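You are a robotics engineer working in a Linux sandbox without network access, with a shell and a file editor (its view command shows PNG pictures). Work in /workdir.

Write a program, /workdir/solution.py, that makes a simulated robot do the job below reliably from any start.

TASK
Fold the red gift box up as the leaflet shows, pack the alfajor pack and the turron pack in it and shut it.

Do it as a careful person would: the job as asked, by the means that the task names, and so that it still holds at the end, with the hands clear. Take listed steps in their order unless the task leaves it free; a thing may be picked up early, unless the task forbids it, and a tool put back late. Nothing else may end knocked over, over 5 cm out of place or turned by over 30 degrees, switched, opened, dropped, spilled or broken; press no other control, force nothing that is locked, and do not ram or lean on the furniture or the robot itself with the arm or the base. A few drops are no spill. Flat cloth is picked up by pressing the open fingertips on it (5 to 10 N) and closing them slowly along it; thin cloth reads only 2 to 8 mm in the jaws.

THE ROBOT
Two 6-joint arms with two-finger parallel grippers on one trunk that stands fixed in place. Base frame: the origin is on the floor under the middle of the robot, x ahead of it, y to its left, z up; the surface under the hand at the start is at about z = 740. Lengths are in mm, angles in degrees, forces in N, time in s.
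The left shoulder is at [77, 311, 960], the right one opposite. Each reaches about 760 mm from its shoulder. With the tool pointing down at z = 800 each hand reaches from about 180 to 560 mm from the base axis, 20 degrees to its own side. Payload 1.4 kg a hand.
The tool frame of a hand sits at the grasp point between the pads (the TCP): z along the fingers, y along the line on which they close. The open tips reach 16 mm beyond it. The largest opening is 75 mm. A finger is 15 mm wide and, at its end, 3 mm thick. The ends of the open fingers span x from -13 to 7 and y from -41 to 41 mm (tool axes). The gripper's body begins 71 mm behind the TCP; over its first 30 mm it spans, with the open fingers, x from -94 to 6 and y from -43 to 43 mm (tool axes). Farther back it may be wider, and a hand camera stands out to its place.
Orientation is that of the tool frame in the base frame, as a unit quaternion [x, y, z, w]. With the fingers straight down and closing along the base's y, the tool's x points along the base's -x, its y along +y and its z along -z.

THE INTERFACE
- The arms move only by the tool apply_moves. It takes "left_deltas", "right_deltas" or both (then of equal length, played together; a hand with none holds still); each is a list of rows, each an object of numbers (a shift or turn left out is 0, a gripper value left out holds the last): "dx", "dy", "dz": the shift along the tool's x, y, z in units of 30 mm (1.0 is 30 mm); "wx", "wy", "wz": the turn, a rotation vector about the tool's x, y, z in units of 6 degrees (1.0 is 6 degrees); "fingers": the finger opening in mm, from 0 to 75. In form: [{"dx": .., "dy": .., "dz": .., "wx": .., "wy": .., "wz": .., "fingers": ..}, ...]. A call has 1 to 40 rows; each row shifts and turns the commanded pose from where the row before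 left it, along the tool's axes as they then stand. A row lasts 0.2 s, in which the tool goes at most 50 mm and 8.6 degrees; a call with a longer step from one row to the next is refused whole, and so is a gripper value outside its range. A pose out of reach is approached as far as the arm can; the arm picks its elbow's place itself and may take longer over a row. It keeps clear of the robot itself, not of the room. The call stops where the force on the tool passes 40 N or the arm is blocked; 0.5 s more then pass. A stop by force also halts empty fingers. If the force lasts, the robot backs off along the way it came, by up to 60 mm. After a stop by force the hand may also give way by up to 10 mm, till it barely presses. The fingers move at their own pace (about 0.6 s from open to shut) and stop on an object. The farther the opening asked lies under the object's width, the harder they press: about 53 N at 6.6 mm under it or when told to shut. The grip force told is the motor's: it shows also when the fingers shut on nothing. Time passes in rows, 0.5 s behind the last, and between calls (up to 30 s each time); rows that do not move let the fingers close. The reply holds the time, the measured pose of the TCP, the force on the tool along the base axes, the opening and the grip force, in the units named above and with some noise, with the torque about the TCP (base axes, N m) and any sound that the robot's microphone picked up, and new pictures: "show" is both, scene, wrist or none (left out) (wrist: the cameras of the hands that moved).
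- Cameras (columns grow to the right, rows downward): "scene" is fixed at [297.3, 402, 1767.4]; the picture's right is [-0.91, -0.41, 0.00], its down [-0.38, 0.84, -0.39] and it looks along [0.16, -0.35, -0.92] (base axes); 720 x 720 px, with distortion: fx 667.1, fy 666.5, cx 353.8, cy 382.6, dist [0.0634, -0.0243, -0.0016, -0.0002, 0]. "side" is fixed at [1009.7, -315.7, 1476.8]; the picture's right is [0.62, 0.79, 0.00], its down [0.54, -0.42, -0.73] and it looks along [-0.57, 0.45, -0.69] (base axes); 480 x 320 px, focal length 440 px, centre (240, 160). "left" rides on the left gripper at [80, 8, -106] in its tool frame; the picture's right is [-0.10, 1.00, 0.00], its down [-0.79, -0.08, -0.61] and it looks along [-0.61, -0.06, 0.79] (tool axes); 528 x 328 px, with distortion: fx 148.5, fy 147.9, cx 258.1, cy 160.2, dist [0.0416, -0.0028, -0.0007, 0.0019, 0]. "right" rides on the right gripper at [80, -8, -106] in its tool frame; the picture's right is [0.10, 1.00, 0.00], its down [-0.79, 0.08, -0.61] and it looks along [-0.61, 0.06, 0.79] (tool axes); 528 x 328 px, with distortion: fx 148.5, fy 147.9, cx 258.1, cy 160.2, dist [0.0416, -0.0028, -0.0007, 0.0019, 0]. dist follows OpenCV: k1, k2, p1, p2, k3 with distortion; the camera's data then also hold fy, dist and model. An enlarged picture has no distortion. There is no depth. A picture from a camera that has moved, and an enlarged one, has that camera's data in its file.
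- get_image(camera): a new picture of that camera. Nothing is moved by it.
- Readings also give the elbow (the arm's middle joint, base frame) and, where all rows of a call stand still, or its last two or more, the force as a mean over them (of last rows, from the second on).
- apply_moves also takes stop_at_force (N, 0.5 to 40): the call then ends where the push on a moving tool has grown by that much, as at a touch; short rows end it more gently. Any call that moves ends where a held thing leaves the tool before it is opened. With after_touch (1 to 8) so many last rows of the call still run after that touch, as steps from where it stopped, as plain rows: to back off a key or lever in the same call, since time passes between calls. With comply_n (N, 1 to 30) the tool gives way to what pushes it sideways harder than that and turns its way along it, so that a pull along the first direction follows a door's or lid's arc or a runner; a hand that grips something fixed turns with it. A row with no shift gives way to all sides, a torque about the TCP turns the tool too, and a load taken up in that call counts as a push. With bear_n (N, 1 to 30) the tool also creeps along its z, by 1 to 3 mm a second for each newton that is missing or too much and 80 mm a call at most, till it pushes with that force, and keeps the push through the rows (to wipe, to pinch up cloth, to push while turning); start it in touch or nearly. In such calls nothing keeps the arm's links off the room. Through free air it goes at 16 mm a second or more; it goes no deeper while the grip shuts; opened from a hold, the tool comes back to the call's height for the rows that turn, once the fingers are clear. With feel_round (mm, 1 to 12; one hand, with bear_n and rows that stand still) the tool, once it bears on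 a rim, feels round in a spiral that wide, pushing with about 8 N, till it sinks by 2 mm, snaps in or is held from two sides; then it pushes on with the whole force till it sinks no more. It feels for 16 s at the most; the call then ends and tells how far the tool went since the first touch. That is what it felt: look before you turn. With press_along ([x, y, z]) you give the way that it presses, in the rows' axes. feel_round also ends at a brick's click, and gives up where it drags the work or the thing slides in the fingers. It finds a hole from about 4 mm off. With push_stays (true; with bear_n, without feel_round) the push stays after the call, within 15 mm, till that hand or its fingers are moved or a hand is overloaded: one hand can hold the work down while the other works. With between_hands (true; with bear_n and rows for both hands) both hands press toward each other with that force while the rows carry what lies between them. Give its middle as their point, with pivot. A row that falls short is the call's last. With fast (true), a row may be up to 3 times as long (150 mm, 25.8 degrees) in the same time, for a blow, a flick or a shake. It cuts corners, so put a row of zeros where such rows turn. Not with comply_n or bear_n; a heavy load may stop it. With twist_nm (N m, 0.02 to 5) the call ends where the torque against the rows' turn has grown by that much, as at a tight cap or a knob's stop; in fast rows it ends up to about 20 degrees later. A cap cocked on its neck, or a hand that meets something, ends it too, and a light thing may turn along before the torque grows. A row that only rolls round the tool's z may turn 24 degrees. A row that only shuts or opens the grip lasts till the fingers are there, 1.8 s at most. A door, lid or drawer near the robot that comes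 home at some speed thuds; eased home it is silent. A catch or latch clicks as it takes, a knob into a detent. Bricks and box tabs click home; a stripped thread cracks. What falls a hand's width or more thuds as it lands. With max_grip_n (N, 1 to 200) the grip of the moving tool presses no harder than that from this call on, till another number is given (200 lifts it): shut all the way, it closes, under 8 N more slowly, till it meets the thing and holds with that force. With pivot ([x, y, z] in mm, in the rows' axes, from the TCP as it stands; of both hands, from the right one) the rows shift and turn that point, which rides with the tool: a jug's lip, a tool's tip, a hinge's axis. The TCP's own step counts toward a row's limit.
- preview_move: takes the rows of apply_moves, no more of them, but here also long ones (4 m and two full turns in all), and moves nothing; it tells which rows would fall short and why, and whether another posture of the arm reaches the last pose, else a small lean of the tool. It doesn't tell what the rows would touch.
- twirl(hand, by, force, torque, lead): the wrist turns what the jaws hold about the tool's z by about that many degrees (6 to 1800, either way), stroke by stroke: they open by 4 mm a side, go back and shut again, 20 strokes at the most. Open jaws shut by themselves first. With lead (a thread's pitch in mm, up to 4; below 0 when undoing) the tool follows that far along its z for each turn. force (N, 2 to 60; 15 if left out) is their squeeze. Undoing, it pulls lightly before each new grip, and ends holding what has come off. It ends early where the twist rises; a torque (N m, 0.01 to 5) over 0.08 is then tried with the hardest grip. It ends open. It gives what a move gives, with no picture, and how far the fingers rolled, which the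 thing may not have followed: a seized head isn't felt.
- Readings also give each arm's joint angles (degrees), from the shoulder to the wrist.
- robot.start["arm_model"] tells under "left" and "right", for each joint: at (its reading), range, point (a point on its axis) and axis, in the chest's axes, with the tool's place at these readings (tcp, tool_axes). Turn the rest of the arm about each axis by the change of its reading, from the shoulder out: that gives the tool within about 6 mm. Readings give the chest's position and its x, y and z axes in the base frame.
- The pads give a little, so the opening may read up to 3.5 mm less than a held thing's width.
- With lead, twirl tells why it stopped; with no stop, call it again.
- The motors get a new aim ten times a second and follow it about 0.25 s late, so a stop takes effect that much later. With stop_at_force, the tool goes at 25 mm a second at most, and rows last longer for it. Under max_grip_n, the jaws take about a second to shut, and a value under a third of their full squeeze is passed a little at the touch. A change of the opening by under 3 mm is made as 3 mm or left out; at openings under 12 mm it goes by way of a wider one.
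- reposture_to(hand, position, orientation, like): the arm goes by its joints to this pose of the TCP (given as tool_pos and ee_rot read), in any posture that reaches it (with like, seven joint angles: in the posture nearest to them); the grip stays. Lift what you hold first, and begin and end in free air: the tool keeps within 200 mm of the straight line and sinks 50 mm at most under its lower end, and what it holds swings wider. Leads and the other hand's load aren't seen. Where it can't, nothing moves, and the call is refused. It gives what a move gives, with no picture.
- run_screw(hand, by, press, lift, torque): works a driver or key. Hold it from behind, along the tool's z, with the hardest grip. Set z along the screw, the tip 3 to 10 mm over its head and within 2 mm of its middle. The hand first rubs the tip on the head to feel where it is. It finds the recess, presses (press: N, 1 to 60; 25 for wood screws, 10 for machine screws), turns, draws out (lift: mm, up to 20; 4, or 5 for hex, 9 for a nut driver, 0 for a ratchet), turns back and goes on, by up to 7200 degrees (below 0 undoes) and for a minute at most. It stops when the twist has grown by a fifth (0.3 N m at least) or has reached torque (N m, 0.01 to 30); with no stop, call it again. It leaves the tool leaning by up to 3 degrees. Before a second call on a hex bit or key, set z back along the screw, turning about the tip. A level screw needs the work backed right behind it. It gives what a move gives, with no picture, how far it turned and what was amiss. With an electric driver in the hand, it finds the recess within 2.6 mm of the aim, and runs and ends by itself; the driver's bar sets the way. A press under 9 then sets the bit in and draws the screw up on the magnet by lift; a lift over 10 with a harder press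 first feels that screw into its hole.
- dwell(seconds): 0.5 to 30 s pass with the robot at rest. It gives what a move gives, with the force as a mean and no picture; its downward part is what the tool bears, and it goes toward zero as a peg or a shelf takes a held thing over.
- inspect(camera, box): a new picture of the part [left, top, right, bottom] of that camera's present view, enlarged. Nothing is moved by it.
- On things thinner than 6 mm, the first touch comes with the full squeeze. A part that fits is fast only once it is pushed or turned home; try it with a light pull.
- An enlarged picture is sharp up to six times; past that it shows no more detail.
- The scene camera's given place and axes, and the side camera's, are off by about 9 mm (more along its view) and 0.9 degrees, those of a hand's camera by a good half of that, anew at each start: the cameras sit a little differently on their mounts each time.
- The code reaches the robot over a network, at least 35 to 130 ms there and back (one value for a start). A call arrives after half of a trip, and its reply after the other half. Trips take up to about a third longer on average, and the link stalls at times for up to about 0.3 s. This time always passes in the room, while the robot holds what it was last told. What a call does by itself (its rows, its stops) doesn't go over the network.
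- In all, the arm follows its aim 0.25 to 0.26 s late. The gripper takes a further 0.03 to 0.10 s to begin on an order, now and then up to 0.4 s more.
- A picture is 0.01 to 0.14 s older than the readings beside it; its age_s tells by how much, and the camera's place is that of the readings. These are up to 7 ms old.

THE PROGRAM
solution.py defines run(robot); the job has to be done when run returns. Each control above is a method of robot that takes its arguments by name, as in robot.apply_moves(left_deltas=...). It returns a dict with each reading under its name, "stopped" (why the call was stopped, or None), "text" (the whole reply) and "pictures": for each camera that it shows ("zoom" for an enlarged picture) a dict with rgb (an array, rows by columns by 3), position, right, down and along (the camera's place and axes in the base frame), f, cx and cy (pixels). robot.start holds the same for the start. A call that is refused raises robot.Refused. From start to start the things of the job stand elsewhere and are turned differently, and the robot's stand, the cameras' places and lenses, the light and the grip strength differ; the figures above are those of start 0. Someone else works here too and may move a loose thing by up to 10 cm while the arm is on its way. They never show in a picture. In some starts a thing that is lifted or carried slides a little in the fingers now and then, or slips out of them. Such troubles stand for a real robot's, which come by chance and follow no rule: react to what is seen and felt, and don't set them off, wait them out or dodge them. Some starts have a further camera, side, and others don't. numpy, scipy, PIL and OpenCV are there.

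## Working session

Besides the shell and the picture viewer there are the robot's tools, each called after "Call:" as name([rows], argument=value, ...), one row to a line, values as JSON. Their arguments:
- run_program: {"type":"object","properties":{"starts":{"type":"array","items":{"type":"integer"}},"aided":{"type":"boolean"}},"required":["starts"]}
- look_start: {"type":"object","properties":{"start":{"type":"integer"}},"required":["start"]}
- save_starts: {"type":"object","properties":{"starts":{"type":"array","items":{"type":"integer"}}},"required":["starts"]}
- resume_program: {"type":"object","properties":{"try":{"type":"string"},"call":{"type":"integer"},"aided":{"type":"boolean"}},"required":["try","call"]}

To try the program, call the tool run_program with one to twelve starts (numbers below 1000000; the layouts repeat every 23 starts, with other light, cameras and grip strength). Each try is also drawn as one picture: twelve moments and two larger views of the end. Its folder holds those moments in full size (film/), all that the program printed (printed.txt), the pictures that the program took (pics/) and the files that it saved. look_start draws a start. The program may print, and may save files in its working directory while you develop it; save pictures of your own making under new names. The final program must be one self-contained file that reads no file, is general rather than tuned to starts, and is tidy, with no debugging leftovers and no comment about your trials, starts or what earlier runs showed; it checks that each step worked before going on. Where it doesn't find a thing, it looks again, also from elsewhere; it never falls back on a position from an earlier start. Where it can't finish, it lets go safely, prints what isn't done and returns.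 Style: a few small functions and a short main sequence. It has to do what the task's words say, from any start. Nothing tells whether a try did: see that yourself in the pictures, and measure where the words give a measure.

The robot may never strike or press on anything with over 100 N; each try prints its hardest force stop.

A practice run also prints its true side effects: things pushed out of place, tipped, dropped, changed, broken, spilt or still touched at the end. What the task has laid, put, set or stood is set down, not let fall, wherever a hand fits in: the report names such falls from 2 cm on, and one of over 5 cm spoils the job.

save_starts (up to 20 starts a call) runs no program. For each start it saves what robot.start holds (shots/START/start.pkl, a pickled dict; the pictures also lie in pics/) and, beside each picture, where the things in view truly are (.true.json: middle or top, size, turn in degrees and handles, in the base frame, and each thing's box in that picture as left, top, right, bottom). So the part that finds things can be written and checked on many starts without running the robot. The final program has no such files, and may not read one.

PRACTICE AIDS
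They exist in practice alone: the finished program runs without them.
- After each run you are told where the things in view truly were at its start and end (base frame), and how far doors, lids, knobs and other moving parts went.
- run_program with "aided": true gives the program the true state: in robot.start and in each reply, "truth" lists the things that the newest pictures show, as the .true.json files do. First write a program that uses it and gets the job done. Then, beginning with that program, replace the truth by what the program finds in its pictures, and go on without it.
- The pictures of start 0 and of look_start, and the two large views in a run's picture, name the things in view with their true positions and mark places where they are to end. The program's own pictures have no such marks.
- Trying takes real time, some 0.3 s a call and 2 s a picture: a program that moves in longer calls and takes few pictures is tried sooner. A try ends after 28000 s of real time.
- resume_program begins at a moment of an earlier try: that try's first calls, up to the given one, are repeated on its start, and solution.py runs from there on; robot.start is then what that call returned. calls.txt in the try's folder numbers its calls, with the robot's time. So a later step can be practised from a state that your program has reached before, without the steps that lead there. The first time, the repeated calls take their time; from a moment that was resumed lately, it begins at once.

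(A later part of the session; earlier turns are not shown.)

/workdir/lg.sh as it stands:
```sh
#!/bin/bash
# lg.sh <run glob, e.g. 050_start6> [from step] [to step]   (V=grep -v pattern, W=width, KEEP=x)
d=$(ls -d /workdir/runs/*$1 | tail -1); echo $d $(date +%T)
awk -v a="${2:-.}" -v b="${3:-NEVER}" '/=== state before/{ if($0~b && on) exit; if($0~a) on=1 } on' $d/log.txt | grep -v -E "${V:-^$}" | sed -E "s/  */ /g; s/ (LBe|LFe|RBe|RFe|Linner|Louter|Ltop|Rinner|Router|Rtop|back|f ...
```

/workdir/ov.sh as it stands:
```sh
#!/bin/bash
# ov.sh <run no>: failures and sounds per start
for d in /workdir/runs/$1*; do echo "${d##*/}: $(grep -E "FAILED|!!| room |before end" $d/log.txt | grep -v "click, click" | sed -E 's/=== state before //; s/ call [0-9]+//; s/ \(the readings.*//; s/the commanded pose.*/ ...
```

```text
truly, at the end (base frame, mm): red gift box middle [435.0, 62.0, 741.0], turned -82.0 degrees; alfajor pack middle [433.0, 93.0, 753.0], turned -171.0 degrees; red gift box inside top [439.0, 62.0, 743.0], turned -82.0 degrees; turron pack middle [442.0, 30.0, 753.0], turned -173.0 degrees; sweets board middle [439.0, -284.0, 744.0], turned -134.0 degrees; red gift box left wall top middle [423.0, 151.0, 807.0], turned to 80.8 degrees (shut 90.0, open 0.0); red gift box left front ear middle [390.0, 147.0, 773.0], turned to 89.5 degrees (shut 90.0, open 0.0); red gift box left outer wall middle [422.0, 154.0, 774.0], turned to 89.6 degrees (shut 90.0, open 0.0); red gift box left inner wall middle [423.0, 147.0, 776.0], turned to 98.5 degrees (shut 90.0, open 0.0); red gift box left lid wing middle [425.0, 144.0, 780.0], turned to 89.1 degrees (shut 90.0, open 0.0); red gift box left back ear middle [455.0, 155.0, 772.0], turned to 89.5 degrees (shut 90.0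, open 0.0)
truly, parts that move: red gift box tuck flap turns from 90 (shut) to 0 (open) degrees: -0 at the start, -12.7 to 125.5 on the way, 88.5 at the end; red gift box left lid wing turns from 90 (shut) to 0 (open) degrees: 0 at the start, -0.3 to 109 on the way, 89.1 at the end; red gift box lid turns from 90 (shut) to 0 (open) degrees: -0 at the start, -2.6 to 91.1 on the way, 91.1 at the end; red gift box right lid wing turns from 90 (shut) to 0 (open) degrees: 0 at the start, -2.3 to 120.2 on the way, 89.1 at the end; red gift box left back ear turns from 90 (shut) to 0 (open) degrees: 0 at the start, -8 to 129.2 on the way, 89.5 at the end; red gift box back wall turns from 90 (shut) to 0 (open) degrees: -0 at the start, -0.2 to 138.8 on the way, 91.2 at the end; red gift box left outer wall turns from 90 (shut) to 0 (open) degrees: -0 at the start, -0 to 90.4 on the way, 89.6 at the end; red gift box left wall top turns from 90 (shut) to 0 (open) degrees: 0 at the start, -0.1 to 98.2 on the way, 80.8 at the end

start 239: the program ran to its end; ended at 734 s after 420 calls; force stops 1, the hardest at 40 N; side effects: sweet alfajor was dropped, not set down; alfajor pack was let fall 9 cm into its place; picture: runs/080_start239/film.png
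truly, at the start (base frame, mm): red gift box middle [462.0, 107.0, 741.0], turned -48.0 degrees; alfajor pack middle [494.0, -148.0, 758.0], turned 177.0 degrees; red gift box inside top [465.0, 110.0, 743.0], turned -48.0 degrees; turron pack middle [488.0, -238.0, 758.0], turned 177.0 degrees; red gift box left front ear middle [317.0, 133.0, 741.0], turned to -0.0 degrees (shut 90.0, open 0.0); red gift box front wall middle [394.0, 46.0, 741.0], turned to 0.0 degrees (shut 90.0, open 0.0); red gift box left outer wall middle [378.0, 201.0, 741.0], turned to -0.0 degrees (shut 90.0, open 0.0); red gift box left wall top middle [354.0, 228.0, 741.0], turned to 0.0 degrees (shut 90.0, open 0.0); red gift box left inner wall middle [330.0, 254.0, 741.0], turned to 0.0 degrees (shut 90.0, open 0.0); red gift box left back ear middle [451.0, 254.0, 741.0], turned to 0.0 degrees (shut 90.0, open 0.0); red gift box right front ear middle [473.0, -39.0, 741.0], turned to -0.0 degrees (shut 90.0, open 0.0); red gift box back wall middle [530.0, 169.0, 741.0], turned to -0.0 degrees (shut 90.0, open 0.0); red gift box right outer wall middle [547.0, 14.0, 741.0], turned to -0.0 degrees (shut 90.0, open 0.0); red gift box right wall top middle [571.0, -13.0, 741.0], turned to 0.0 degrees (shut 90.0, open 0.0); red gift box right back ear middle [607.0, 82.0, 741.0], turned to 0.0 degrees (shut 90.0, open 0.0); red gift box left lid wing middle [526.0, 308.0, 741.0], turned to 0.0 degrees (shut 90.0, open 0.0)
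truly, at the end (base frame, mm): red gift box middle [440.0, 72.0, 741.0], turned -84.0 degrees; alfajor pack middle [441.0, 32.0, 753.0], turned -174.0 degrees; red gift box inside top [444.0, 72.0, 743.0], turned -84.0 degrees; turron pack middle [488.0, -238.0, 758.0], turned 177.0 degrees; red gift box left lid wing middle [490.0, 184.0, 865.0], turned to 0.2 degrees (shut 90.0, open 0.0); red gift box left wall top middle [431.0, 161.0, 807.0], turned to 80.6 degrees (shut 90.0, open 0.0); red gift box left front ear middle [398.0, 158.0, 773.0], turned to 89.5 degrees (shut 90.0, open 0.0); red gift box left outer wall middle [431.0, 165.0, 774.0], turned to 89.6 degrees (shut 90.0, open 0.0); red gift box left inner wall middle [431.0, 158.0, 776.0], turned to 98.7 degrees (shut 90.0, open 0.0); red gift box left back ear middle [464.0, 165.0, 773.0], turned to 89.5 degrees (shut 90.0, open 0.0)
truly, parts that move: red gift box left front ear turns from 90 (shut) to 0 (open) degrees: -0 at the start, -7.5 to 137.4 on the way, 89.5 at the end; red gift box front wall turns from 90 (shut) to 0 (open) degrees: 0 at the start, 0 to 138.5 on the way, 89.1 at the end; red gift box left outer wall turns from 90 (shut) to 0 (open) degrees: -0 at the start, -0 to 90.3 on the way, 89.6 at the end; red gift box left wall top turns from 90 (shut) to 0 (open) degrees: 0 at the start, -0.4 to 98.2 on the way, 80.6 at the end; red gift box left inner wall turns from 90 (shut) to 0 (open) degrees: 0 at the start, -0.1 to 109.4 on the way, 98.7 at the end; red gift box left back ear turns from 90 (shut) to 0 (open) degrees: 0 at the start, -6.3 to 132.6 on the way, 89.5 at the end; red gift box right front ear turns from 90 (shut) to 0 (open) degrees: -0 at the start, -7.5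 to 132.4 on the way, 89.5 at the end; red gift box back wall turns from 90 (shut) to 0 (open) degrees: -0 at the start, -0.2 to 137.9 on the way, 89.2 at the end
Stopped while pack_alfajor: the alfajor is not to be seen. Not done: pack_alfajor, pack_turron, fold_flap, fold_wings, lead_wings_in, shut_lid.

start 240: the program ran to its end; ended at 681 s after 384 calls; force stops 0; side effects: none; picture: runs/080_start240/film.png
truly, at the start (base frame, mm): red gift box middle [488.0, 144.0, 741.0], turned 23.0 degrees; alfajor pack middle [410.0, -126.0, 758.0], turned -153.0 degrees; red gift box inside top [487.0, 148.0, 743.0], turned 23.0 degrees; turron pack middle [452.0, -206.0, 758.0], turned -153.0 degrees; red gift box left back ear middle [346.0, 181.0, 741.0], turned to 0.0 degrees (shut 90.0, open 0.0); sweets board middle [431.0, -166.0, 744.0], turned -153.0 degrees; red gift box left lid wing middle [319.0, 269.0, 741.0], turned to 0.0 degrees (shut 90.0, open 0.0); red gift box left outer wall middle [373.0, 94.0, 741.0], turned to -0.0 degrees (shut 90.0, open 0.0); red gift box left wall top middle [340.0, 80.0, 741.0], turned to 0.0 degrees (shut 90.0, open 0.0); red gift box back wall middle [452.0, 228.0, 741.0], turned to -0.0 degrees (shut 90.0, open 0.0); red gift box left inner wall middle [308.0, 66.0, 741.0], turned to 0.0 degrees (shut 90.0, open 0.0); red gift box lid middle [416.0, 311.0, 741.0], turned to -0.0 degrees (shut 90.0, open 0.0); red gift box left front ear middle [418.0, 15.0, 741.0], turned to -0.0 degrees (shut 90.0, open 0.0); red gift box tuck flap middle [382.0, 390.0, 741.0], turned to -0.0 degrees (shut 90.0, open 0.0); red gift box front wall middle [525.0, 60.0, 741.0], turned to 0.0 degrees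 (shut 90.0, open 0.0); red gift box right back ear middle [559.0, 273.0, 741.0], turned to 0.0 degrees (shut 90.0, open 0.0)
truly, at the end (base frame, mm): red gift box middle [442.0, 69.0, 741.0], turned -87.0 degrees; alfajor pack middle [442.0, 101.0, 753.0], turned -176.0 degrees; red gift box inside top [446.0, 69.0, 743.0], turned -87.0 degrees; turron pack middle [448.0, 38.0, 753.0], turned -177.0 degrees; red gift box left wall top middle [437.0, 159.0, 807.0], turned to 84.7 degrees (shut 90.0, open 0.0); red gift box left front ear middle [404.0, 157.0, 773.0], turned to 89.5 degrees (shut 90.0, open 0.0); red gift box left outer wall middle [437.0, 162.0, 774.0], turned to 89.6 degrees (shut 90.0, open 0.0); red gift box left inner wall middle [437.0, 155.0, 775.0], turned to 94.6 degrees (shut 90.0, open 0.0); red gift box left lid wing middle [438.0, 151.0, 780.0], turned to 89.1 degrees (shut 90.0, open 0.0); sweets board middle [432.0, -167.0, 744.0], turned -153.0 degrees
truly, parts that move: red gift box left back ear turns from 90 (shut) to 0 (open) degrees: 0 at the start, -6.9 to 131.8 on the way, 89.5 at the end; red gift box left lid wing turns from 90 (shut) to 0 (open) degrees: 0 at the start, -0.6 to 117.3 on the way, 89.1 at the end; red gift box left outer wall turns from 90 (shut) to 0 (open) degrees: -0 at the start, -0.1 to 90.3 on the way, 89.6 at the end; red gift box left wall top turns from 90 (shut) to 0 (open) degrees: 0 at the start, -0.2 to 98.2 on the way, 84.7 at the end; red gift box back wall turns from 90 (shut) to 0 (open) degrees: -0 at the start, -0.1 to 138.2 on the way, 91.2 at the end; red gift box left inner wall turns from 90 (shut) to 0 (open) degrees: 0 at the start, 0 to 109.1 on the way, 94.6 at the end; red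 gift box lid turns from 90 (shut) to 0 (open) degrees: -0 at the start, -3 to 91.1 on the way, 91.1 at the end; red gift box left front ear turns from 90 (shut) to 0 (open) degrees: -0 at the start, -12.3 to 137.6 on the way, 89.5 at the end

start 241: the program ran to its end; ended at 796 s after 447 calls; force stops 0; side effects: none; picture: runs/080_start241/film.png
truly, at the start (base frame, mm): red gift box middle [354.0, 145.0, 741.0], turned -111.0 degrees; alfajor pack middle [429.0, -187.0, 758.0], turned 105.0 degrees; red gift box inside top [358.0, 143.0, 743.0], turned -111.0 degrees; turron pack middle [342.0, -210.0, 758.0], turned 105.0 degrees; red gift box front wall middle [269.0, 178.0, 741.0], turned to 0.0 degrees (shut 90.0, open 0.0); red gift box right outer wall middle [308.0, 27.0, 741.0], turned to -0.0 degrees (shut 90.0, open 0.0); red gift box right front ear middle [228.0, 69.0, 741.0], turned to -0.0 degrees (shut 90.0, open 0.0); red gift box right wall top middle [295.0, -6.0, 741.0], turned to 0.0 degrees (shut 90.0, open 0.0); red gift box back wall middle [439.0, 111.0, 741.0], turned to -0.0 degrees (shut 90.0, open 0.0); red gift box right back ear middle [396.0, 4.0, 741.0], turned to 0.0 degrees (shut 90.0, open 0.0); red gift box right inner wall middle [282.0, -39.0, 741.0], turned to 0.0 degrees (shut 90.0, open 0.0); red gift box left front ear middle [312.0, 286.0, 741.0], turned to -0.0 degrees (shut 90.0, open 0.0); red gift box left outer wall middle [400.0, 262.0, 741.0], turned to -0.0 degrees (shut 90.0, open 0.0); red gift box left back ear middle [480.0, 220.0, 741.0], turned to 0.0 degrees (shut 90.0, open 0.0); red gift box left wall top middle [413.0, 296.0, 741.0], turned to 0.0 degrees (shut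 90.0, open 0.0); red gift box lid middle [523.0, 79.0, 741.0], turned to -0.0 degrees (shut 90.0, open 0.0)
truly, at the end (base frame, mm): red gift box middle [435.0, 68.0, 741.0], turned -88.0 degrees; alfajor pack middle [437.0, 97.0, 753.0], turned 3.0 degrees; red gift box inside top [439.0, 68.0, 743.0], turned -88.0 degrees; turron pack middle [439.0, 35.0, 753.0], turned 2.0 degrees; sweets board middle [386.0, -198.0, 744.0], turned 105.0 degrees; red gift box left wall top middle [432.0, 158.0, 807.0], turned to 81.3 degrees (shut 90.0, open 0.0); red gift box left front ear middle [399.0, 157.0, 773.0], turned to 89.5 degrees (shut 90.0, open 0.0); red gift box left outer wall middle [432.0, 161.0, 774.0], turned to 89.6 degrees (shut 90.0, open 0.0); red gift box left inner wall middle [432.0, 154.0, 776.0], turned to 98.0 degrees (shut 90.0, open 0.0); red gift box left lid wing middle [433.0, 150.0, 780.0], turned to 89.1 degrees (shut 90.0, open 0.0); red gift box left back ear middle [464.0, 159.0, 772.0], turned to 89.5 degrees (shut 90.0, open 0.0)
truly, parts that move: red gift box front wall turns from 90 (shut) to 0 (open) degrees: 0 at the start, -0.1 to 141 on the way, 89.3 at the end; red gift box right outer wall turns from 90 (shut) to 0 (open) degrees: -0 at the start, -0 to 93.9 on the way, 89.6 at the end; red gift box right front ear turns from 90 (shut) to 0 (open) degrees: -0 at the start, -12.6 to 132.7 on the way, 89.5 at the end; red gift box right wall top turns from 90 (shut) to 0 (open) degrees: 0 at the start, -0.2 to 98.8 on the way, 88.2 at the end; red gift box back wall turns from 90 (shut) to 0 (open) degrees: -0 at the start, -0.1 to 138.9 on the way, 91.1 at the end; red gift box right back ear turns from 90 (shut) to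 0 (open) degrees: 0 at the start, -8.2 to 127.8 on the way, 89.5 at the end; red gift box right inner wall turns from 90 (shut) to 0 (open) degrees: 0 at the start, 0 to 111.5 on the way, 91.2 at the end; red gift box left front ear turns from 90 (shut) to 0 (open) degrees: -0 at the start, -12.6 to 138.3 on the way, 89.5 at the end

start 242: the program ran to its end; ended at 739 s after 423 calls; force stops 0; side effects: none; picture: runs/080_start242/film.png
truly, at the start (base frame, mm): red gift box middle [461.0, 180.0, 741.0], turned 67.0 degrees; alfajor pack middle [396.0, -216.0, 758.0], turned -85.0 degrees; red gift box inside top [457.0, 181.0, 743.0], turned 67.0 degrees; turron pack middle [486.0, -209.0, 758.0], turned -85.0 degrees; red gift box back wall middle [376.0, 215.0, 741.0], turned to -0.0 degrees (shut 90.0, open 0.0); red gift box lid middle [293.0, 250.0, 741.0], turned to -0.0 degrees (shut 90.0, open 0.0); red gift box left back ear middle [333.0, 107.0, 741.0], turned to 0.0 degrees (shut 90.0, open 0.0); red gift box left lid wing middle [252.0, 152.0, 741.0], turned to 0.0 degrees (shut 90.0, open 0.0); red gift box left outer wall middle [412.0, 64.0, 741.0], turned to -0.0 degrees (shut 90.0, open 0.0); red gift box right back ear middle [423.0, 322.0, 741.0], turned to 0.0 degrees (shut 90.0, open 0.0); red gift box right lid wing middle [334.0, 348.0, 741.0], turned to 0.0 degrees (shut 90.0, open 0.0); red gift box tuck flap middle [214.0, 283.0, 741.0], turned to -0.0 degrees (shut 90.0, open 0.0); red gift box left wall top middle [398.0, 31.0, 741.0], turned to 0.0 degrees (shut 90.0, open 0.0); red gift box right outer wall middle [510.0, 296.0, 741.0], turned to -0.0 degrees (shut 90.0, open 0.0); red gift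 box left inner wall middle [385.0, -2.0, 741.0], turned to 0.0 degrees (shut 90.0, open 0.0); red gift box front wall middle [545.0, 145.0, 741.0], turned to 0.0 degrees (shut 90.0, open 0.0)
truly, at the end (base frame, mm): red gift box middle [449.0, 71.0, 741.0], turned -88.0 degrees; alfajor pack middle [451.0, 102.0, 753.0], turned -178.0 degrees; red gift box inside top [453.0, 71.0, 743.0], turned -88.0 degrees; turron pack middle [453.0, 38.0, 753.0], turned -179.0 degrees; sweets board middle [441.0, -213.0, 744.0], turned -85.0 degrees; red gift box left wall top middle [446.0, 161.0, 807.0], turned to 80.3 degrees (shut 90.0, open 0.0); red gift box left front ear middle [413.0, 160.0, 773.0], turned to 89.5 degrees (shut 90.0, open 0.0); red gift box left outer wall middle [446.0, 164.0, 774.0], turned to 89.7 degrees (shut 90.0, open 0.0); red gift box left inner wall middle [446.0, 157.0, 776.0], turned to 99.0 degrees (shut 90.0, open 0.0); red gift box left lid wing middle [447.0, 153.0, 780.0], turned to 89.1 degrees (shut 90.0, open 0.0)
truly, parts that move: red gift box back wall turns from 90 (shut) to 0 (open) degrees: -0 at the start, -0.1 to 137.8 on the way, 91.2 at the end; red gift box lid turns from 90 (shut) to 0 (open) degrees: -0 at the start, -3.7 to 91.2 on the way, 91.1 at the end; red gift box left back ear turns from 90 (shut) to 0 (open) degrees: 0 at the start, -5.9 to 135 on the way, 89.5 at the end; red gift box left lid wing turns from 90 (shut) to 0 (open) degrees: 0 at the start, -0.1 to 122.5 on the way, 89.1 at the end; red gift box left outer wall turns from 90 (shut) to 0 (open) degrees: -0 at the start, -0 to 90.4 on the way, 89.7 at the end; red gift box right back ear turns from 90 (shut) to 0 (open) degrees: 0 at the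 start, -5.9 to 128.5 on the way, 89.5 at the end; red gift box right lid wing turns from 90 (shut) to 0 (open) degrees: 0 at the start, -2.3 to 113.5 on the way, 89.1 at the end; red gift box tuck flap turns from 90 (shut) to 0 (open) degrees: -0 at the start, -12.9 to 126.7 on the way, 88.5 at the end

start 243: the program ran to its end; ended at 750 s after 414 calls; force stops 0; side effects: none; picture: runs/080_start243/film.png
truly, at the start (base frame, mm): red gift box middle [387.0, 36.0, 741.0], turned -50.0 degrees; alfajor pack middle [360.0, -260.0, 758.0], turned -177.0 degrees; red gift box inside top [390.0, 38.0, 743.0], turned -50.0 degrees; turron pack middle [365.0, -350.0, 758.0], turned -177.0 degrees; red gift box left front ear middle [243.0, 66.0, 741.0], turned to -0.0 degrees (shut 90.0, open 0.0); red gift box front wall middle [318.0, -24.0, 741.0], turned to 0.0 degrees (shut 90.0, open 0.0); red gift box left outer wall middle [305.0, 131.0, 741.0], turned to -0.0 degrees (shut 90.0, open 0.0); red gift box left wall top middle [282.0, 159.0, 741.0], turned to 0.0 degrees (shut 90.0, open 0.0); sweets board middle [362.0, -305.0, 744.0], turned -177.0 degrees; red gift box left inner wall middle [259.0, 186.0, 741.0], turned to 0.0 degrees (shut 90.0, open 0.0); red gift box left back ear middle [380.0, 183.0, 741.0], turned to 0.0 degrees (shut 90.0, open 0.0); red gift box right front ear middle [394.0, -111.0, 741.0], turned to -0.0 degrees (shut 90.0, open 0.0); red gift box back wall middle [457.0, 95.0, 741.0], turned to -0.0 degrees (shut 90.0, open 0.0); red gift box right outer wall middle [469.0, -60.0, 741.0], turned to -0.0 degrees (shut 90.0, open 0.0); red gift box right wall top middle [492.0, -88.0, 741.0],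 turned to 0.0 degrees (shut 90.0, open 0.0); red gift box right back ear middle [531.0, 6.0, 741.0], turned to 0.0 degrees (shut 90.0, open 0.0)
truly, at the end (base frame, mm): red gift box middle [439.0, 70.0, 741.0], turned -89.0 degrees; alfajor pack middle [440.0, 102.0, 753.0], turned -179.0 degrees; red gift box inside top [443.0, 70.0, 743.0], turned -89.0 degrees; turron pack middle [443.0, 39.0, 753.0], turned -179.0 degrees; sweets board middle [368.0, -302.0, 744.0], turned -180.0 degrees; red gift box left wall top middle [437.0, 161.0, 807.0], turned to 83.9 degrees (shut 90.0, open 0.0); red gift box left front ear middle [404.0, 160.0, 773.0], turned to 89.5 degrees (shut 90.0, open 0.0); red gift box left outer wall middle [437.0, 164.0, 774.0], turned to 89.6 degrees (shut 90.0, open 0.0); red gift box left inner wall middle [437.0, 157.0, 775.0], turned to 95.4 degrees (shut 90.0, open 0.0); red gift box left lid wing middle [438.0, 153.0, 780.0], turned to 89.1 degrees (shut 90.0, open 0.0)
truly, parts that move: red gift box left front ear turns from 90 (shut) to 0 (open) degrees: -0 at the start, -13 to 137.4 on the way, 89.5 at the end; red gift box front wall turns from 90 (shut) to 0 (open) degrees: 0 at the start, -0.1 to 141.2 on the way, 89.2 at the end; red gift box left outer wall turns from 90 (shut) to 0 (open) degrees: -0 at the start, -0 to 90.3 on the way, 89.6 at the end; red gift box left wall top turns from 90 (shut) to 0 (open) degrees: 0 at the start, -0.3 to 98.8 on the way, 83.9 at the end; red gift box left inner wall turns from 90 (shut) to 0 (open) degrees: 0 at the start, -0.1 to 109.5 on the way, 95.4 at the end; red gift box left back ear turns from 90 (shut) to 0 (open) degrees: 0 at the start, -6.1 to 132.1 on the way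, 89.5 at the end; red gift box right front ear turns from 90 (shut) to 0 (open) degrees: -0 at the start, -13 to 135.7 on the way, 89.5 at the end; red gift box back wall turns from 90 (shut) to 0 (open) degrees: -0 at the start, -0.2 to 137.8 on the way, 91.2 at the end
```

```bash
cd /workdir && ./ov.sh 080 | sed -E 's/!! stopped in row [0-9]+ \((left|right) hand\): the held thing left the tool; ;//g; s/a move was cut short: stopped in row [0-9]+: the held thing left the tool//g; s/\[[0-9]+ [0-9]+s\] ([;\[])/\1/g; s/ [0-9]+s\]/]/g; s/\[3\] box[^;]*;//'
```

```text
080_start232: [278] [318] room -3.6 1 [ 7.7 23.8];[321] room -4.5 1 [ 7.7 23.8];[325] room 12.2 1 [0. 0.];[328] FAILED pack_alfajor a move was cut short: stopped in row 2 (right hand): the held thing left the tool; ;[339] room 10.6 1 [0. 0.];[341] !! forced drop pack_alfajor 1;[342] FAILED pack_alfajor  (FORCED);[353] room 9.4 1 [0. 0.];[369] room 48.4 0 [0. 0.];[373] !! forced drop pack_turron 4;[374] FAILED pack_turron  (FORCED);[385] room 16.0 0 [0. 0.];[476] end;
080_start233: [280] room 23.8 1 [0. 0.];[284] !! forced drop pack_alfajor 9;[285] FAILED pack_alfajor  (FORCED);[328] FAILED pack_alfajor the alfajor cannot be gripped;[371] FAILED pack_alfajor the alfajor cannot be gripped;[414] FAILED pack_alfajor the alfajor cannot be gripped;
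080_start234: [261] room 25.8 1 [0. 0.];[265] !! forced drop pack_alfajor 9;[266] FAILED pack_alfajor  (FORCED);[295] FAILED pack_alfajor the alfajor is not to be seen;[324] FAILED pack_alfajor the alfajor is not to be seen;[353] FAILED pack_alfajor the alfajor is not to be seen;
080_start235: [299] room 19.3 1 [0. 0.];[303] !! forced drop pack_alfajor 1;[304] FAILED pack_alfajor  (FORCED);[315] room 20.0 1 [0. 0.];[331] room 17.3 0 [0. 0.];[335] !! forced drop pack_turron 7;[336] FAILED pack_turron  (FORCED);[347] room 55.6 0 [0. 0.];[438] end;
080_start236: [300] room 22.9 1 [0. 0.];[304] !! forced drop pack_alfajor 7;[305] FAILED pack_alfajor  (FORCED);[316] room 17.4 1 [0. 0.];[342] room 26.2 0 [0. 0.];[346] !! forced drop pack_turron 3;[347] FAILED pack_turron  (FORCED);[358] room 39.4 0 [0. 0.];[439] end;
080_start237: [254] room 7.6 1 [0. 0.];[258] !! forced drop pack_alfajor 7;[259] FAILED pack_alfajor  (FORCED);[280] room -7.7 0 [-12.8 -21.2];[284] room -9.6 0 [ 1.4 -24.8];[292] room -7.7 1 [ 2.6 -24.6];[296] room 3.7 0 [0. 0.];[312] room 29.6 0 [0. 0.];[316] !! forced drop pack_turron 8;[317] FAILED pack_turron  (FORCED);[328] room 36.0 0 [0. 0.];[419] end;
080_start238: [254] room 24.8 1 [0. 0.];[258] !! forced drop pack_alfajor 6;[259] FAILED pack_alfajor  (FORCED);[270] room 7.3 0 [0. 0.];[273] room 24.1 0 [0. 0.];[278] room 45.1 0 [0. 0.];[281] room 45.1 0 [0. 0.];[297] room 57.1 0 [0. 0.];[301] !! forced drop pack_turron 5;[302] FAILED pack_turron  (FORCED);[313] room 47.4 0 [0. 0.];[404] end;
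080_start239: [122] !! stopped in row 5 (left hand): the force on the tool passed its limit at 40 N;[323] room 26.9 1 [0. 0.];[327] !! forced drop pack_alfajor 8;[328] FAILED pack_alfajor  (FORCED);[357] FAILED pack_alfajor the alfajor is not to be seen;[386] FAILED pack_alfajor the alfajor is not to be seen;[415] FAILED pack_alfajor the alfajor is not to be seen;
080_start240: [255] room 28.8 1 [0. 0.];[259] !! forced drop pack_alfajor 4;[260] FAILED pack_alfajor  (FORCED);[271] room 14.6 1 [0. 0.];[287] room 48.7 0 [0. 0.];[291] !! forced drop pack_turron 6;[292] FAILED pack_turron  (FORCED);[303] room 17.8 0 [0. 0.];[384] end;
080_start241: [308] room 20.3 1 [0. 0.];[312] !! forced drop pack_alfajor 6;[313] FAILED pack_alfajor  (FORCED);[324] room 11.1 1 [0. 0.];[340] room 17.2 0 [0. 0.];[344] !! forced drop pack_turron 4;[345] FAILED pack_turron  (FORCED);[356] room 32.3 0 [0. 0.];[447] end;
080_start242: [278] room 25.9 1 [0. 0.];[282] !! forced drop pack_alfajor 7;[283] FAILED pack_alfajor  (FORCED);[294] room 29.3 1 [0. 0.];[310] room 26.6 0 [0. 0.];[314] !! forced drop pack_turron 7;[315] FAILED pack_turron  (FORCED);[326] room 57.1 0 [0. 0.];[423] end;
080_start243: [285] room 25.2 1 [0. 0.];[289] !! forced drop pack_alfajor 4;[290] FAILED pack_alfajor  (FORCED);[301] room 43.2 0 [0. 0.];[317] room 27.7 0 [0. 0.];[321] !! forced drop pack_turron 6;[322] FAILED pack_turron  (FORCED);[333] room 39.6 0 [0. 0.];[414] end;
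```

```bash
cd /workdir && for s in 233 234 239; do V="L tip|scene fit|truth \(|stretched" W=150 ./lg.sh 080_start$s pack_alfajor | sed -E 's/ F \[.*\] w/ w/' | grep -A400 "forced drop" | grep -E "label|truth|room" | head -22; done; python3 - <<'E'
import cv2,glob,numpy as np
rows=[]
for s,k in ((233,(-3,-5)),(234,(-7,-6)),(239,(-7,-6))):
    d=f'/workdir/runs/080_start{s}'
    rs=sorted(glob.glob(d+'/pics/*_right.png')); sc=cv2.imread(sorted(glob.glob(d+'/pics/*_scene.png'))[-1])
    f=sc.astype(float); red=((f[...,2]-f[...,1])/(f[...,2]+f[...,1]+20)>0.35).astype(np.float32)
    kk=cv2.blur(red,(51,51)); y,x=np.unravel_index(kk.argmax(),kk.shape)
    sc=cv2.resize(cv2.copyMakeBorder(sc,164,164,164,164,0)[y:y+328,x:x+328],(328,328))
    rows.append(np.hstack([sc]+[cv2.imread(rs[i]) for i in k]))
cv2.imwrite('/tmp/m.png',np.vstack(rows))
E
```

```text
[293 525s] truth alfajor pack [439.0, -65.0, 778.0] 2.0 0
[293 525s] truth turron pack [436.0, -80.0, 758.0] -51.0 0
[293 525s] scene label alfajor 0.77 [442.4 -75.2 768. ] 4
[296 532s] truth alfajor pack [439.0, -65.0, 778.0] 2.0 0
[296 532s] truth turron pack [436.0, -80.0, 758.0] -51.0 0
[296 532s] truth sweets board [401.0, -109.0, 744.0] -51.0 0
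[296 532s] close label alfajor 0.51 [475.1 -3.9 798.6] 28 [10.2 20.9]
[298 535s] truth alfajor pack [439.0, -65.0, 778.0] 2.0 0
[298 535s] truth turron pack [436.0, -80.0, 758.0] -51.0 0
[298 535s] scene label alfajor 0.77 [442.4 -75.2 768. ] 4
[301 540s] truth alfajor pack [439.0, -65.0, 778.0] 2.0 0
[301 540s] truth turron pack [436.0, -80.0, 758.0] -51.0 0
[301 540s] truth sweets board [401.0, -109.0, 744.0] -51.0 0
[301 540s] close label alfajor 0.48 [478.6 -0.1 800.2] 27 [9.8 21.1]
[303 544s] truth alfajor pack [439.0, -65.0, 778.0] 2.0 0
[303 544s] truth turron pack [436.0, -80.0, 758.0] -51.0 0
[303 544s] scene label alfajor 0.78 [442.4 -75.2 768. ] 4
[306 549s] truth alfajor pack [439.0, -65.0, 778.0] 2.0 0
[306 549s] truth turron pack [436.0, -80.0, 758.0] -51.0 0
[306 549s] truth sweets board [401.0, -109.0, 744.0] -51.0 0
[306 549s] close label alfajor 0.49 [472.9 -4. 798.7] 27 [9.8 21.1]
[308 552s] truth alfajor pack [439.0, -65.0, 778.0] 2.0 0
[274 495s] truth alfajor pack [458.0, -44.0, 755.0] -13.0 174
[274 495s] truth turron pack [394.0, -119.0, 758.0] 44.0 0
[274 495s] scene label alfajor 0.49 [108.2 -111.2 768. ] 109
[277 503s] hand label alfajor 0.47 [273.2 120.4 848. ] 92 [-0.8 23.3]
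[280 511s] hand label alfajor 0.46 [580.5 -173.1 775. ] -12 [0. 0.]
[283 517s] hand label alfajor 0.48 [268.6 -121.1 800.9] 87 [-23.3 -1.2]
[286 524s] hand label alfajor 0.48 [372.1 -376.7 787. ] 109 [0. 0.]
[289 530s] hand label alfajor 0.47 [269.5 -139. 775. ] 91 [0. 0.]
[292 536s] hand label alfajor 0.47 [326.5 -187. 787. ] 89 [0. 0.]
[295 542s] hand label alfajor 0.48 [220.5 -398.5 793.5] 91 [-23.3 0.4]
[303 553s] truth alfajor pack [458.0, -44.0, 755.0] -13.0 174
[303 553s] truth turron pack [394.0, -119.0, 758.0] 44.0 0
[303 553s] truth sweets board [425.0, -151.0, 744.0] 44.0 0
[303 553s] scene label alfajor 0.49 [107.3 -108.3 768. ] 109
[306 562s] hand label alfajor 0.49 [259.7 110.9 842.1] 93 [-0.8 23.3]
[309 569s] hand label alfajor 0.46 [570.6 -181.2 787. ] -13 [0. 0.]
[312 576s] hand label alfajor 0.48 [275.6 -17.8 742.9] 88 [-23.3 -0.8]
[315 582s] hand label alfajor 0.48 [373.4 -372.1 763. ] 109 [0. 0.]
[318 589s] hand label alfajor 0.47 [272.5 -131. 763. ] 91 [0. 0.]
[321 595s] hand label alfajor 0.47 [327.5 -187. 787. ] 89 [0. 0.]
[324 602s] hand label alfajor 0.48 [253.4 -221.9 835.1] 98 [23.1 -2.8]
[332 612s] truth alfajor pack [458.0, -44.0, 755.0] -13.0 174
[336 562s] truth alfajor pack [441.0, 32.0, 753.0] -174.0 180
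[336 562s] truth turron pack [488.0, -238.0, 758.0] 177.0 0
[336 562s] scene label alfajor 0.46 [226.9 199. 768. ] 89
[339 570s] hand label alfajor 0.49 [276.3 120.5 787. ] 90 [0. 0.]
[342 578s] hand label alfajor 0.49 [515.5 77.7 861.7] 63 [21.1 9.8]
[345 584s] hand label alfajor 0.47 [224.1 5.9 720.3] 91 [-23.3 0.4]
[348 590s] hand label alfajor 0.47 [371. -387.6 775. ] 109 [0. 0.]
[351 596s] hand label alfajor 0.49 [223.5 -127.8 750.4] 90 [-23.3 -0. ]
[354 602s] hand label alfajor 0.47 [531. -482.1 830.7] -34 [13.7 -18.9]
[357 609s] hand label alfajor 0.48 [358.1 -422.4 816.1] -29 [12. -20.]
[365 620s] truth alfajor pack [441.0, 32.0, 753.0] -174.0 180
[365 620s] truth turron pack [488.0, -238.0, 758.0] 177.0 0
[365 620s] scene label alfajor 0.46 [226.9 199. 768. ] 89
[368 629s] hand label alfajor 0.48 [261.6 68.5 775. ] 89 [0. 0.]
[371 636s] hand label alfajor 0.46 [331.1 -158.6 787. ] 121 [0. 0.]
[374 642s] hand label alfajor 0.47 [225.8 -25.1 746.1] 91 [-23.3 0.4]
[377 649s] hand label alfajor 0.47 [526.9 -362.9 855.1] 152 [-11.7 20.2]
[380 655s] hand label alfajor 0.48 [224.5 -125.9 749.6] 89 [-23.3 -0.4]
[383 662s] hand label alfajor 0.47 [493.2 -458.2 844.1] -34 [13.7 -18.9]
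[386 668s] hand label alfajor 0.47 [366.9 -424.9 805.3] -29 [12. -20.]
[394 678s] truth alfajor pack [441.0, 32.0, 753.0] -174.0 180
[394 678s] truth turron pack [488.0, -238.0, 758.0] 177.0 0
```

View /tmp/m.png

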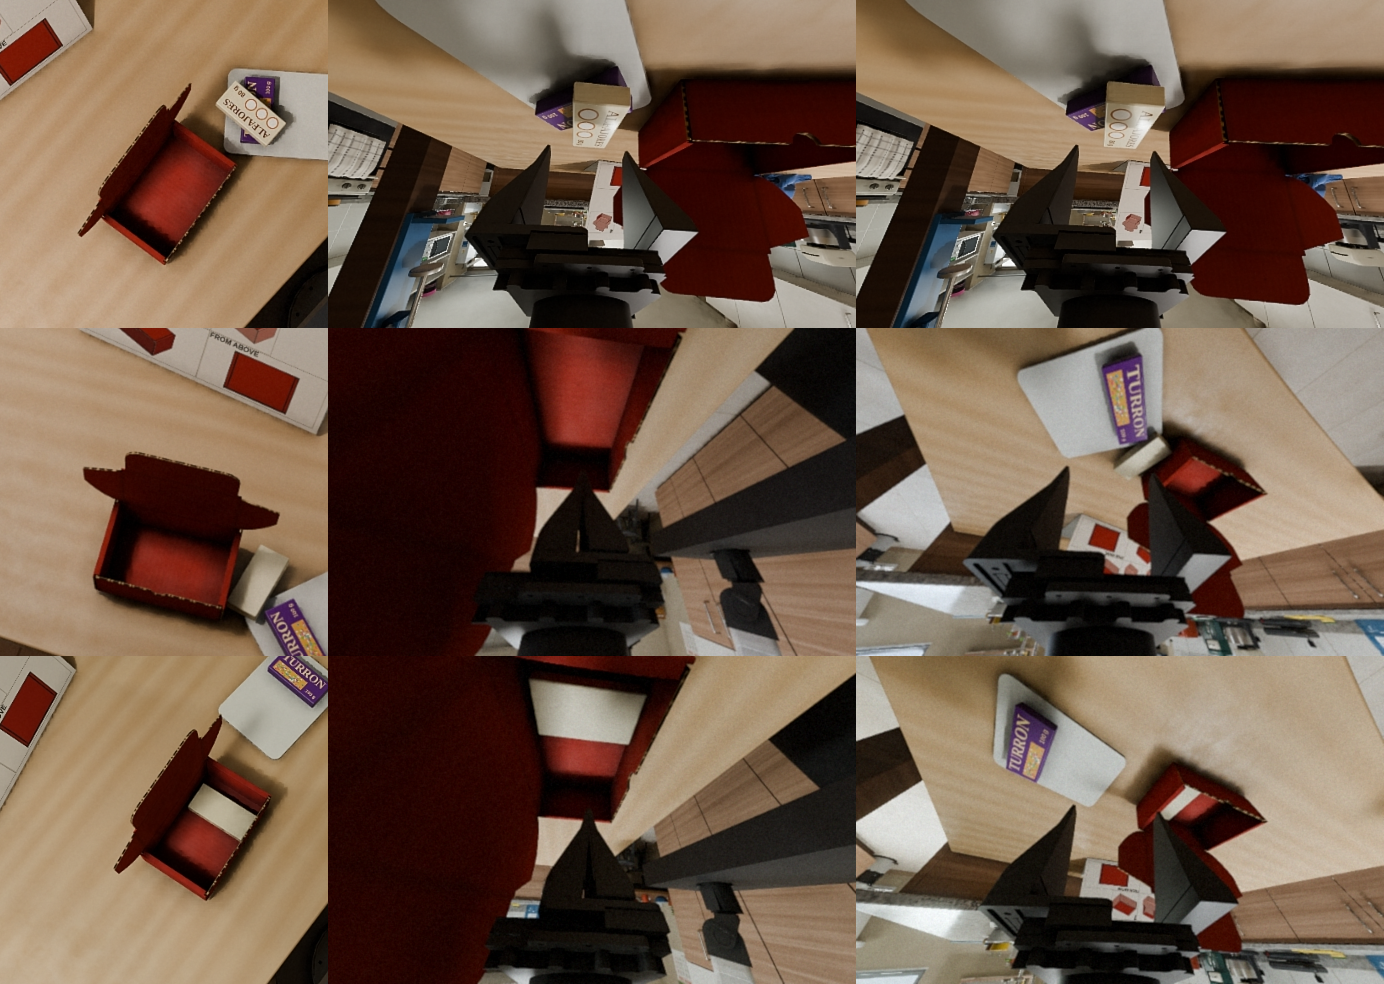

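```bash
cd /workdir && cp final_079.py solution.py && wc -l solution.py && diff -r src src_079; cat src/f_pack.py
```

```text
1612 solution.py
diff -r src/b_vis.py src_079/b_vis.py
252c252
<     score, top = max((find_label(view, name, near @ pose(turn=roll * X), reach) for roll in (0, -24, 24)), key=itemgetter(0))
---
>     score, top = find_label(view, name, near, reach)
diff -r src/f_pack.py src_079/f_pack.py
79d78
<         dev.keep_pack(job, view, name, top)  #D


# ---------------------------------------------------------------- packing

PACK = [*product(range(-52, 53, 8), range(-24, 25, 8), (0, -10, -20))]  # points of a pack, from the middle of its top
NUDGES = [(0, 0, 0)] + [(far * cos(way), far * sin(way), 0) for far in (25, 45) for way in (90, 270, 45, 135, 225, 315, 0, 180)]


def in_box(job, top):
    return (abs(place(inv(job.box), top[:3, 3])[:2]) < (90, 57)).all()


def overlooking(job, spot):
    """A pose from which the right hand's camera sees a spot in the box or on the table."""
    if in_box(job, spot):
        return Goal(job.box @ tool((0, -8, 113), (-sin(20), 0, -cos(20)), -X), 0)
    return viewpoint(job.rig.right, spot[:3, 3] + 48 * Z, 10, 0, 0)


def find_pack(job, name):
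    """A pack's top, as the scene camera has it, or else the right hand's camera from over the box and from places over the table."""
    rig, arm = job.rig, job.rig.right
    score, top = find_label(rig.scene_view(), name, MID_TABLE, 380)
    dev.packs()  #D
    dev.log("  scene label", name, round(score, 2), top[:3, 3], round(yaw_of(top)))  #D
    for spot in [job.box] + [on_table(x, y, 0) for y in (-90, -210, -330) for x in (500, 390)]:
        if score < SEEN:
            go(job, {arm: overlooking(job, spot)})
            view = rig.hand_view(arm)
            score, top = max((settle_label(view, name, raised(spot, height), 160) for height in (23, 35, 47)), key=itemgetter(0))
            dev.log("  hand label", name, round(score, 2), top[:3, 3], round(yaw_of(top)), np.degrees(top[2, :2]))  #D
    if score < SEEN:
        raise Failed(f"the {name} is not to be seen")
    return top


def astride(top, fingers, lift=0, ahead=0):
    """The fingers on both sides of a pack whose top has this pose, pointing down and along its x."""
    return Goal(top @ tool((ahead - 2, 0, lift - 14.5), (sin(38), 0, -cos(38)), X), fingers)


def grip_room(job, top, others=()):
    """The room that the right arm's joints have, or that its hand has beside the box and other packs, when it takes a pack."""
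    things = cKDTree(np.concatenate([card_points(job), *(place(other, PACK) for other in others)]))
    gap = things.query(place(astride(top, 72).pose, HAND))[0].min()
    return min(job.rig.right.room([astride(top, 72), astride(top, 72, 65, 5)]) + 5, gap - 14)


def nudge(job, top, target):
    """Slide a pack under the shut fingertips."""
    drag = 4.5 * unit((target - top)[:3, 3])
    job.rig.move({job.rig.right: [astride(top, 0, 50), astride(top, 0, 20), astride(top, 0, 18)._replace(force=-8 * Z),
                                  astride(target, 0, 18)._replace(force=drag - 8 * Z), astride(target, 0, 22), astride(target, 0, 60)]}, 12)


def grasp(job, top, fingers):
    """Go down on both sides of a pack and grip it. Returns whether it is held; if it is not, the hand has risen again."""
    rig, arm = job.rig, job.rig.right
    if in_box(job, top):
        go(job, {arm: astride(top, fingers, 65)})
    rig.move({arm: [astride(top, fingers, lift) for lift in (30, 0, 0)]})
    high = place(inv(top) @ arm.true(force=arm.force), TIP)[2] + 14.5
    if high < 10:
        rig.move({arm: [astride(top, opening, max(high, 0)) for opening in (fingers, 0)]}, max_grip_n=20)
    if not 43 < arm.opening < 52:
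        rig.move({arm: [astride(top, fingers, lift) for lift in (high, 65)]}, holding=False, max_grip_n=200)
    return 43 < arm.opening < 52


def pick_pack(job, name):
    """Grip a pack where a close look has it, after sliding it clear if the fingers have no room there; returns its top."""
    rig, arm = job.rig, job.rig.right
    top = find_pack(job, name)
    for lift in (65, 80, 65, 90, 55, 80, 65):
        top = max((top, top @ pose(turn=180 * Z)), key=lambda way: grip_room(job, way))
        boxed = in_box(job, top)
        go(job, {arm: overlooking(job, top) if boxed else within_reach(arm, (astride(top, 72, lift, ahead) for ahead in (-10, 5, 20)), 3)})
        view = rig.hand_view(arm)
        dev.keep_pack(job, view, name, top)  #D
        score, seen = settle_label(view, name, top, 110)
        dev.log("  close label", name, round(score, 2), seen[:3, 3], round(yaw_of(seen)), np.degrees(seen[2, :2]))  #D
        if score < SEEN:
            park(job, arm)
            top = find_pack(job, name)
            continue
        top, before = seen @ pose(turn=180 * Z * (seen[:3, 0] @ top[:3, 0] < 0)), top
        others = [other for match, other in (find_label(view, label, top, 110) for label in LABELS if label != name) if match > SEEN - 0.05]
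        free = first_good((top @ pose(by) for by in NUDGES), lambda way: grip_room(job, way, others), 0)
        dev.log("  room", round(grip_room(job, top, others), 1), len(others), (free - top)[:2, 3])  #D
        if np.linalg.norm(step(before, top), axis=1).max() > 20:
            continue
        if not boxed and not is_near(top, free, 1):
            nudge(job, top, free)
            top = free
        elif grasp(job, top, 58 if boxed else 72):
            return top
    raise Failed(f"the {name} cannot be gripped")


def packed(job, x):
    """Whether something hides the red floor at this place, where the walls let the scene camera look in."""
    view = job.rig.scene_view()
    eye = place(inv(job.box), view.pose[:3, 3])
    spots = np.array([*product(range(x - 16, x + 17, 4), range(-40, 51, 5), [CARD + 20])], float)
    at_rim = spots + (eye - spots) * 45 / (eye[2] - CARD - 20)
    spots = spots[(abs(at_rim[:, :2]) < (82, 54)).all(1)]
    dev.log("  packed", len(spots), np.percentile(sample(view.warm, view.project(place(job.box, spots))), (25, 50, 75)) * 100)  #D
    return np.percentile(sample(view.warm, view.project(place(job.box, spots))), 25) < 0.33


def put_pack(job, name, x):
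    """Lay the pack across the box with its end against the back wall, which leaves room for the flap at the front."""
    rig, arm = job.rig, job.rig.right

    def at(x, y, height, fingers=None):
        return astride(job.box @ pose((x, y, CARD + 20), 90 * Z), fingers, height)

    bring_to(job, station(job, 65, 115))
    top = pick_pack(job, name)
    way_back = [astride(top, 0, lift) for lift in (40, 5, 0)]
    try:
        rig.move({arm: way_back[:1]})
        locate(job, [], job.loose)
        if not in_box(job, top):
            way_back.insert(0, at(170, -15, 85))
            rig.move({arm: [way_back[0], at(x, -5, 85)]})
            way_back.insert(0, at(x, -5, 85))
            rig.move({arm: [at(x, 0, 80), at(x, 8, 73)]}, 15)
        rig.move({arm: [at(x, 8, 45), at(x, 14, 20), at(x, 13, -1)]}, 15)
    except rig.troubles:
        if 43 < arm.opening < 52:
            rig.move({arm: way_back})
        raise
    reached = place(arm.true(force=arm.force), TIP)
    rig.move({arm: [at(x, 13, -1, 55), at(x, 13, -1), at(x, 3, 85), at(170, -50, 100)]}, holding=False, max_grip_n=200)
    park(job, arm)
    locate(job, [], job.loose)
    if not packed(job, x) or place(inv(job.box), reached)[1] < -1:
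        raise Failed(f"the {name} is not in its place in the box")


def pack_alfajor(job):
    put_pack(job, "alfajor", -31)


def pack_turron(job):
    put_pack(job, "turron", 31)
```

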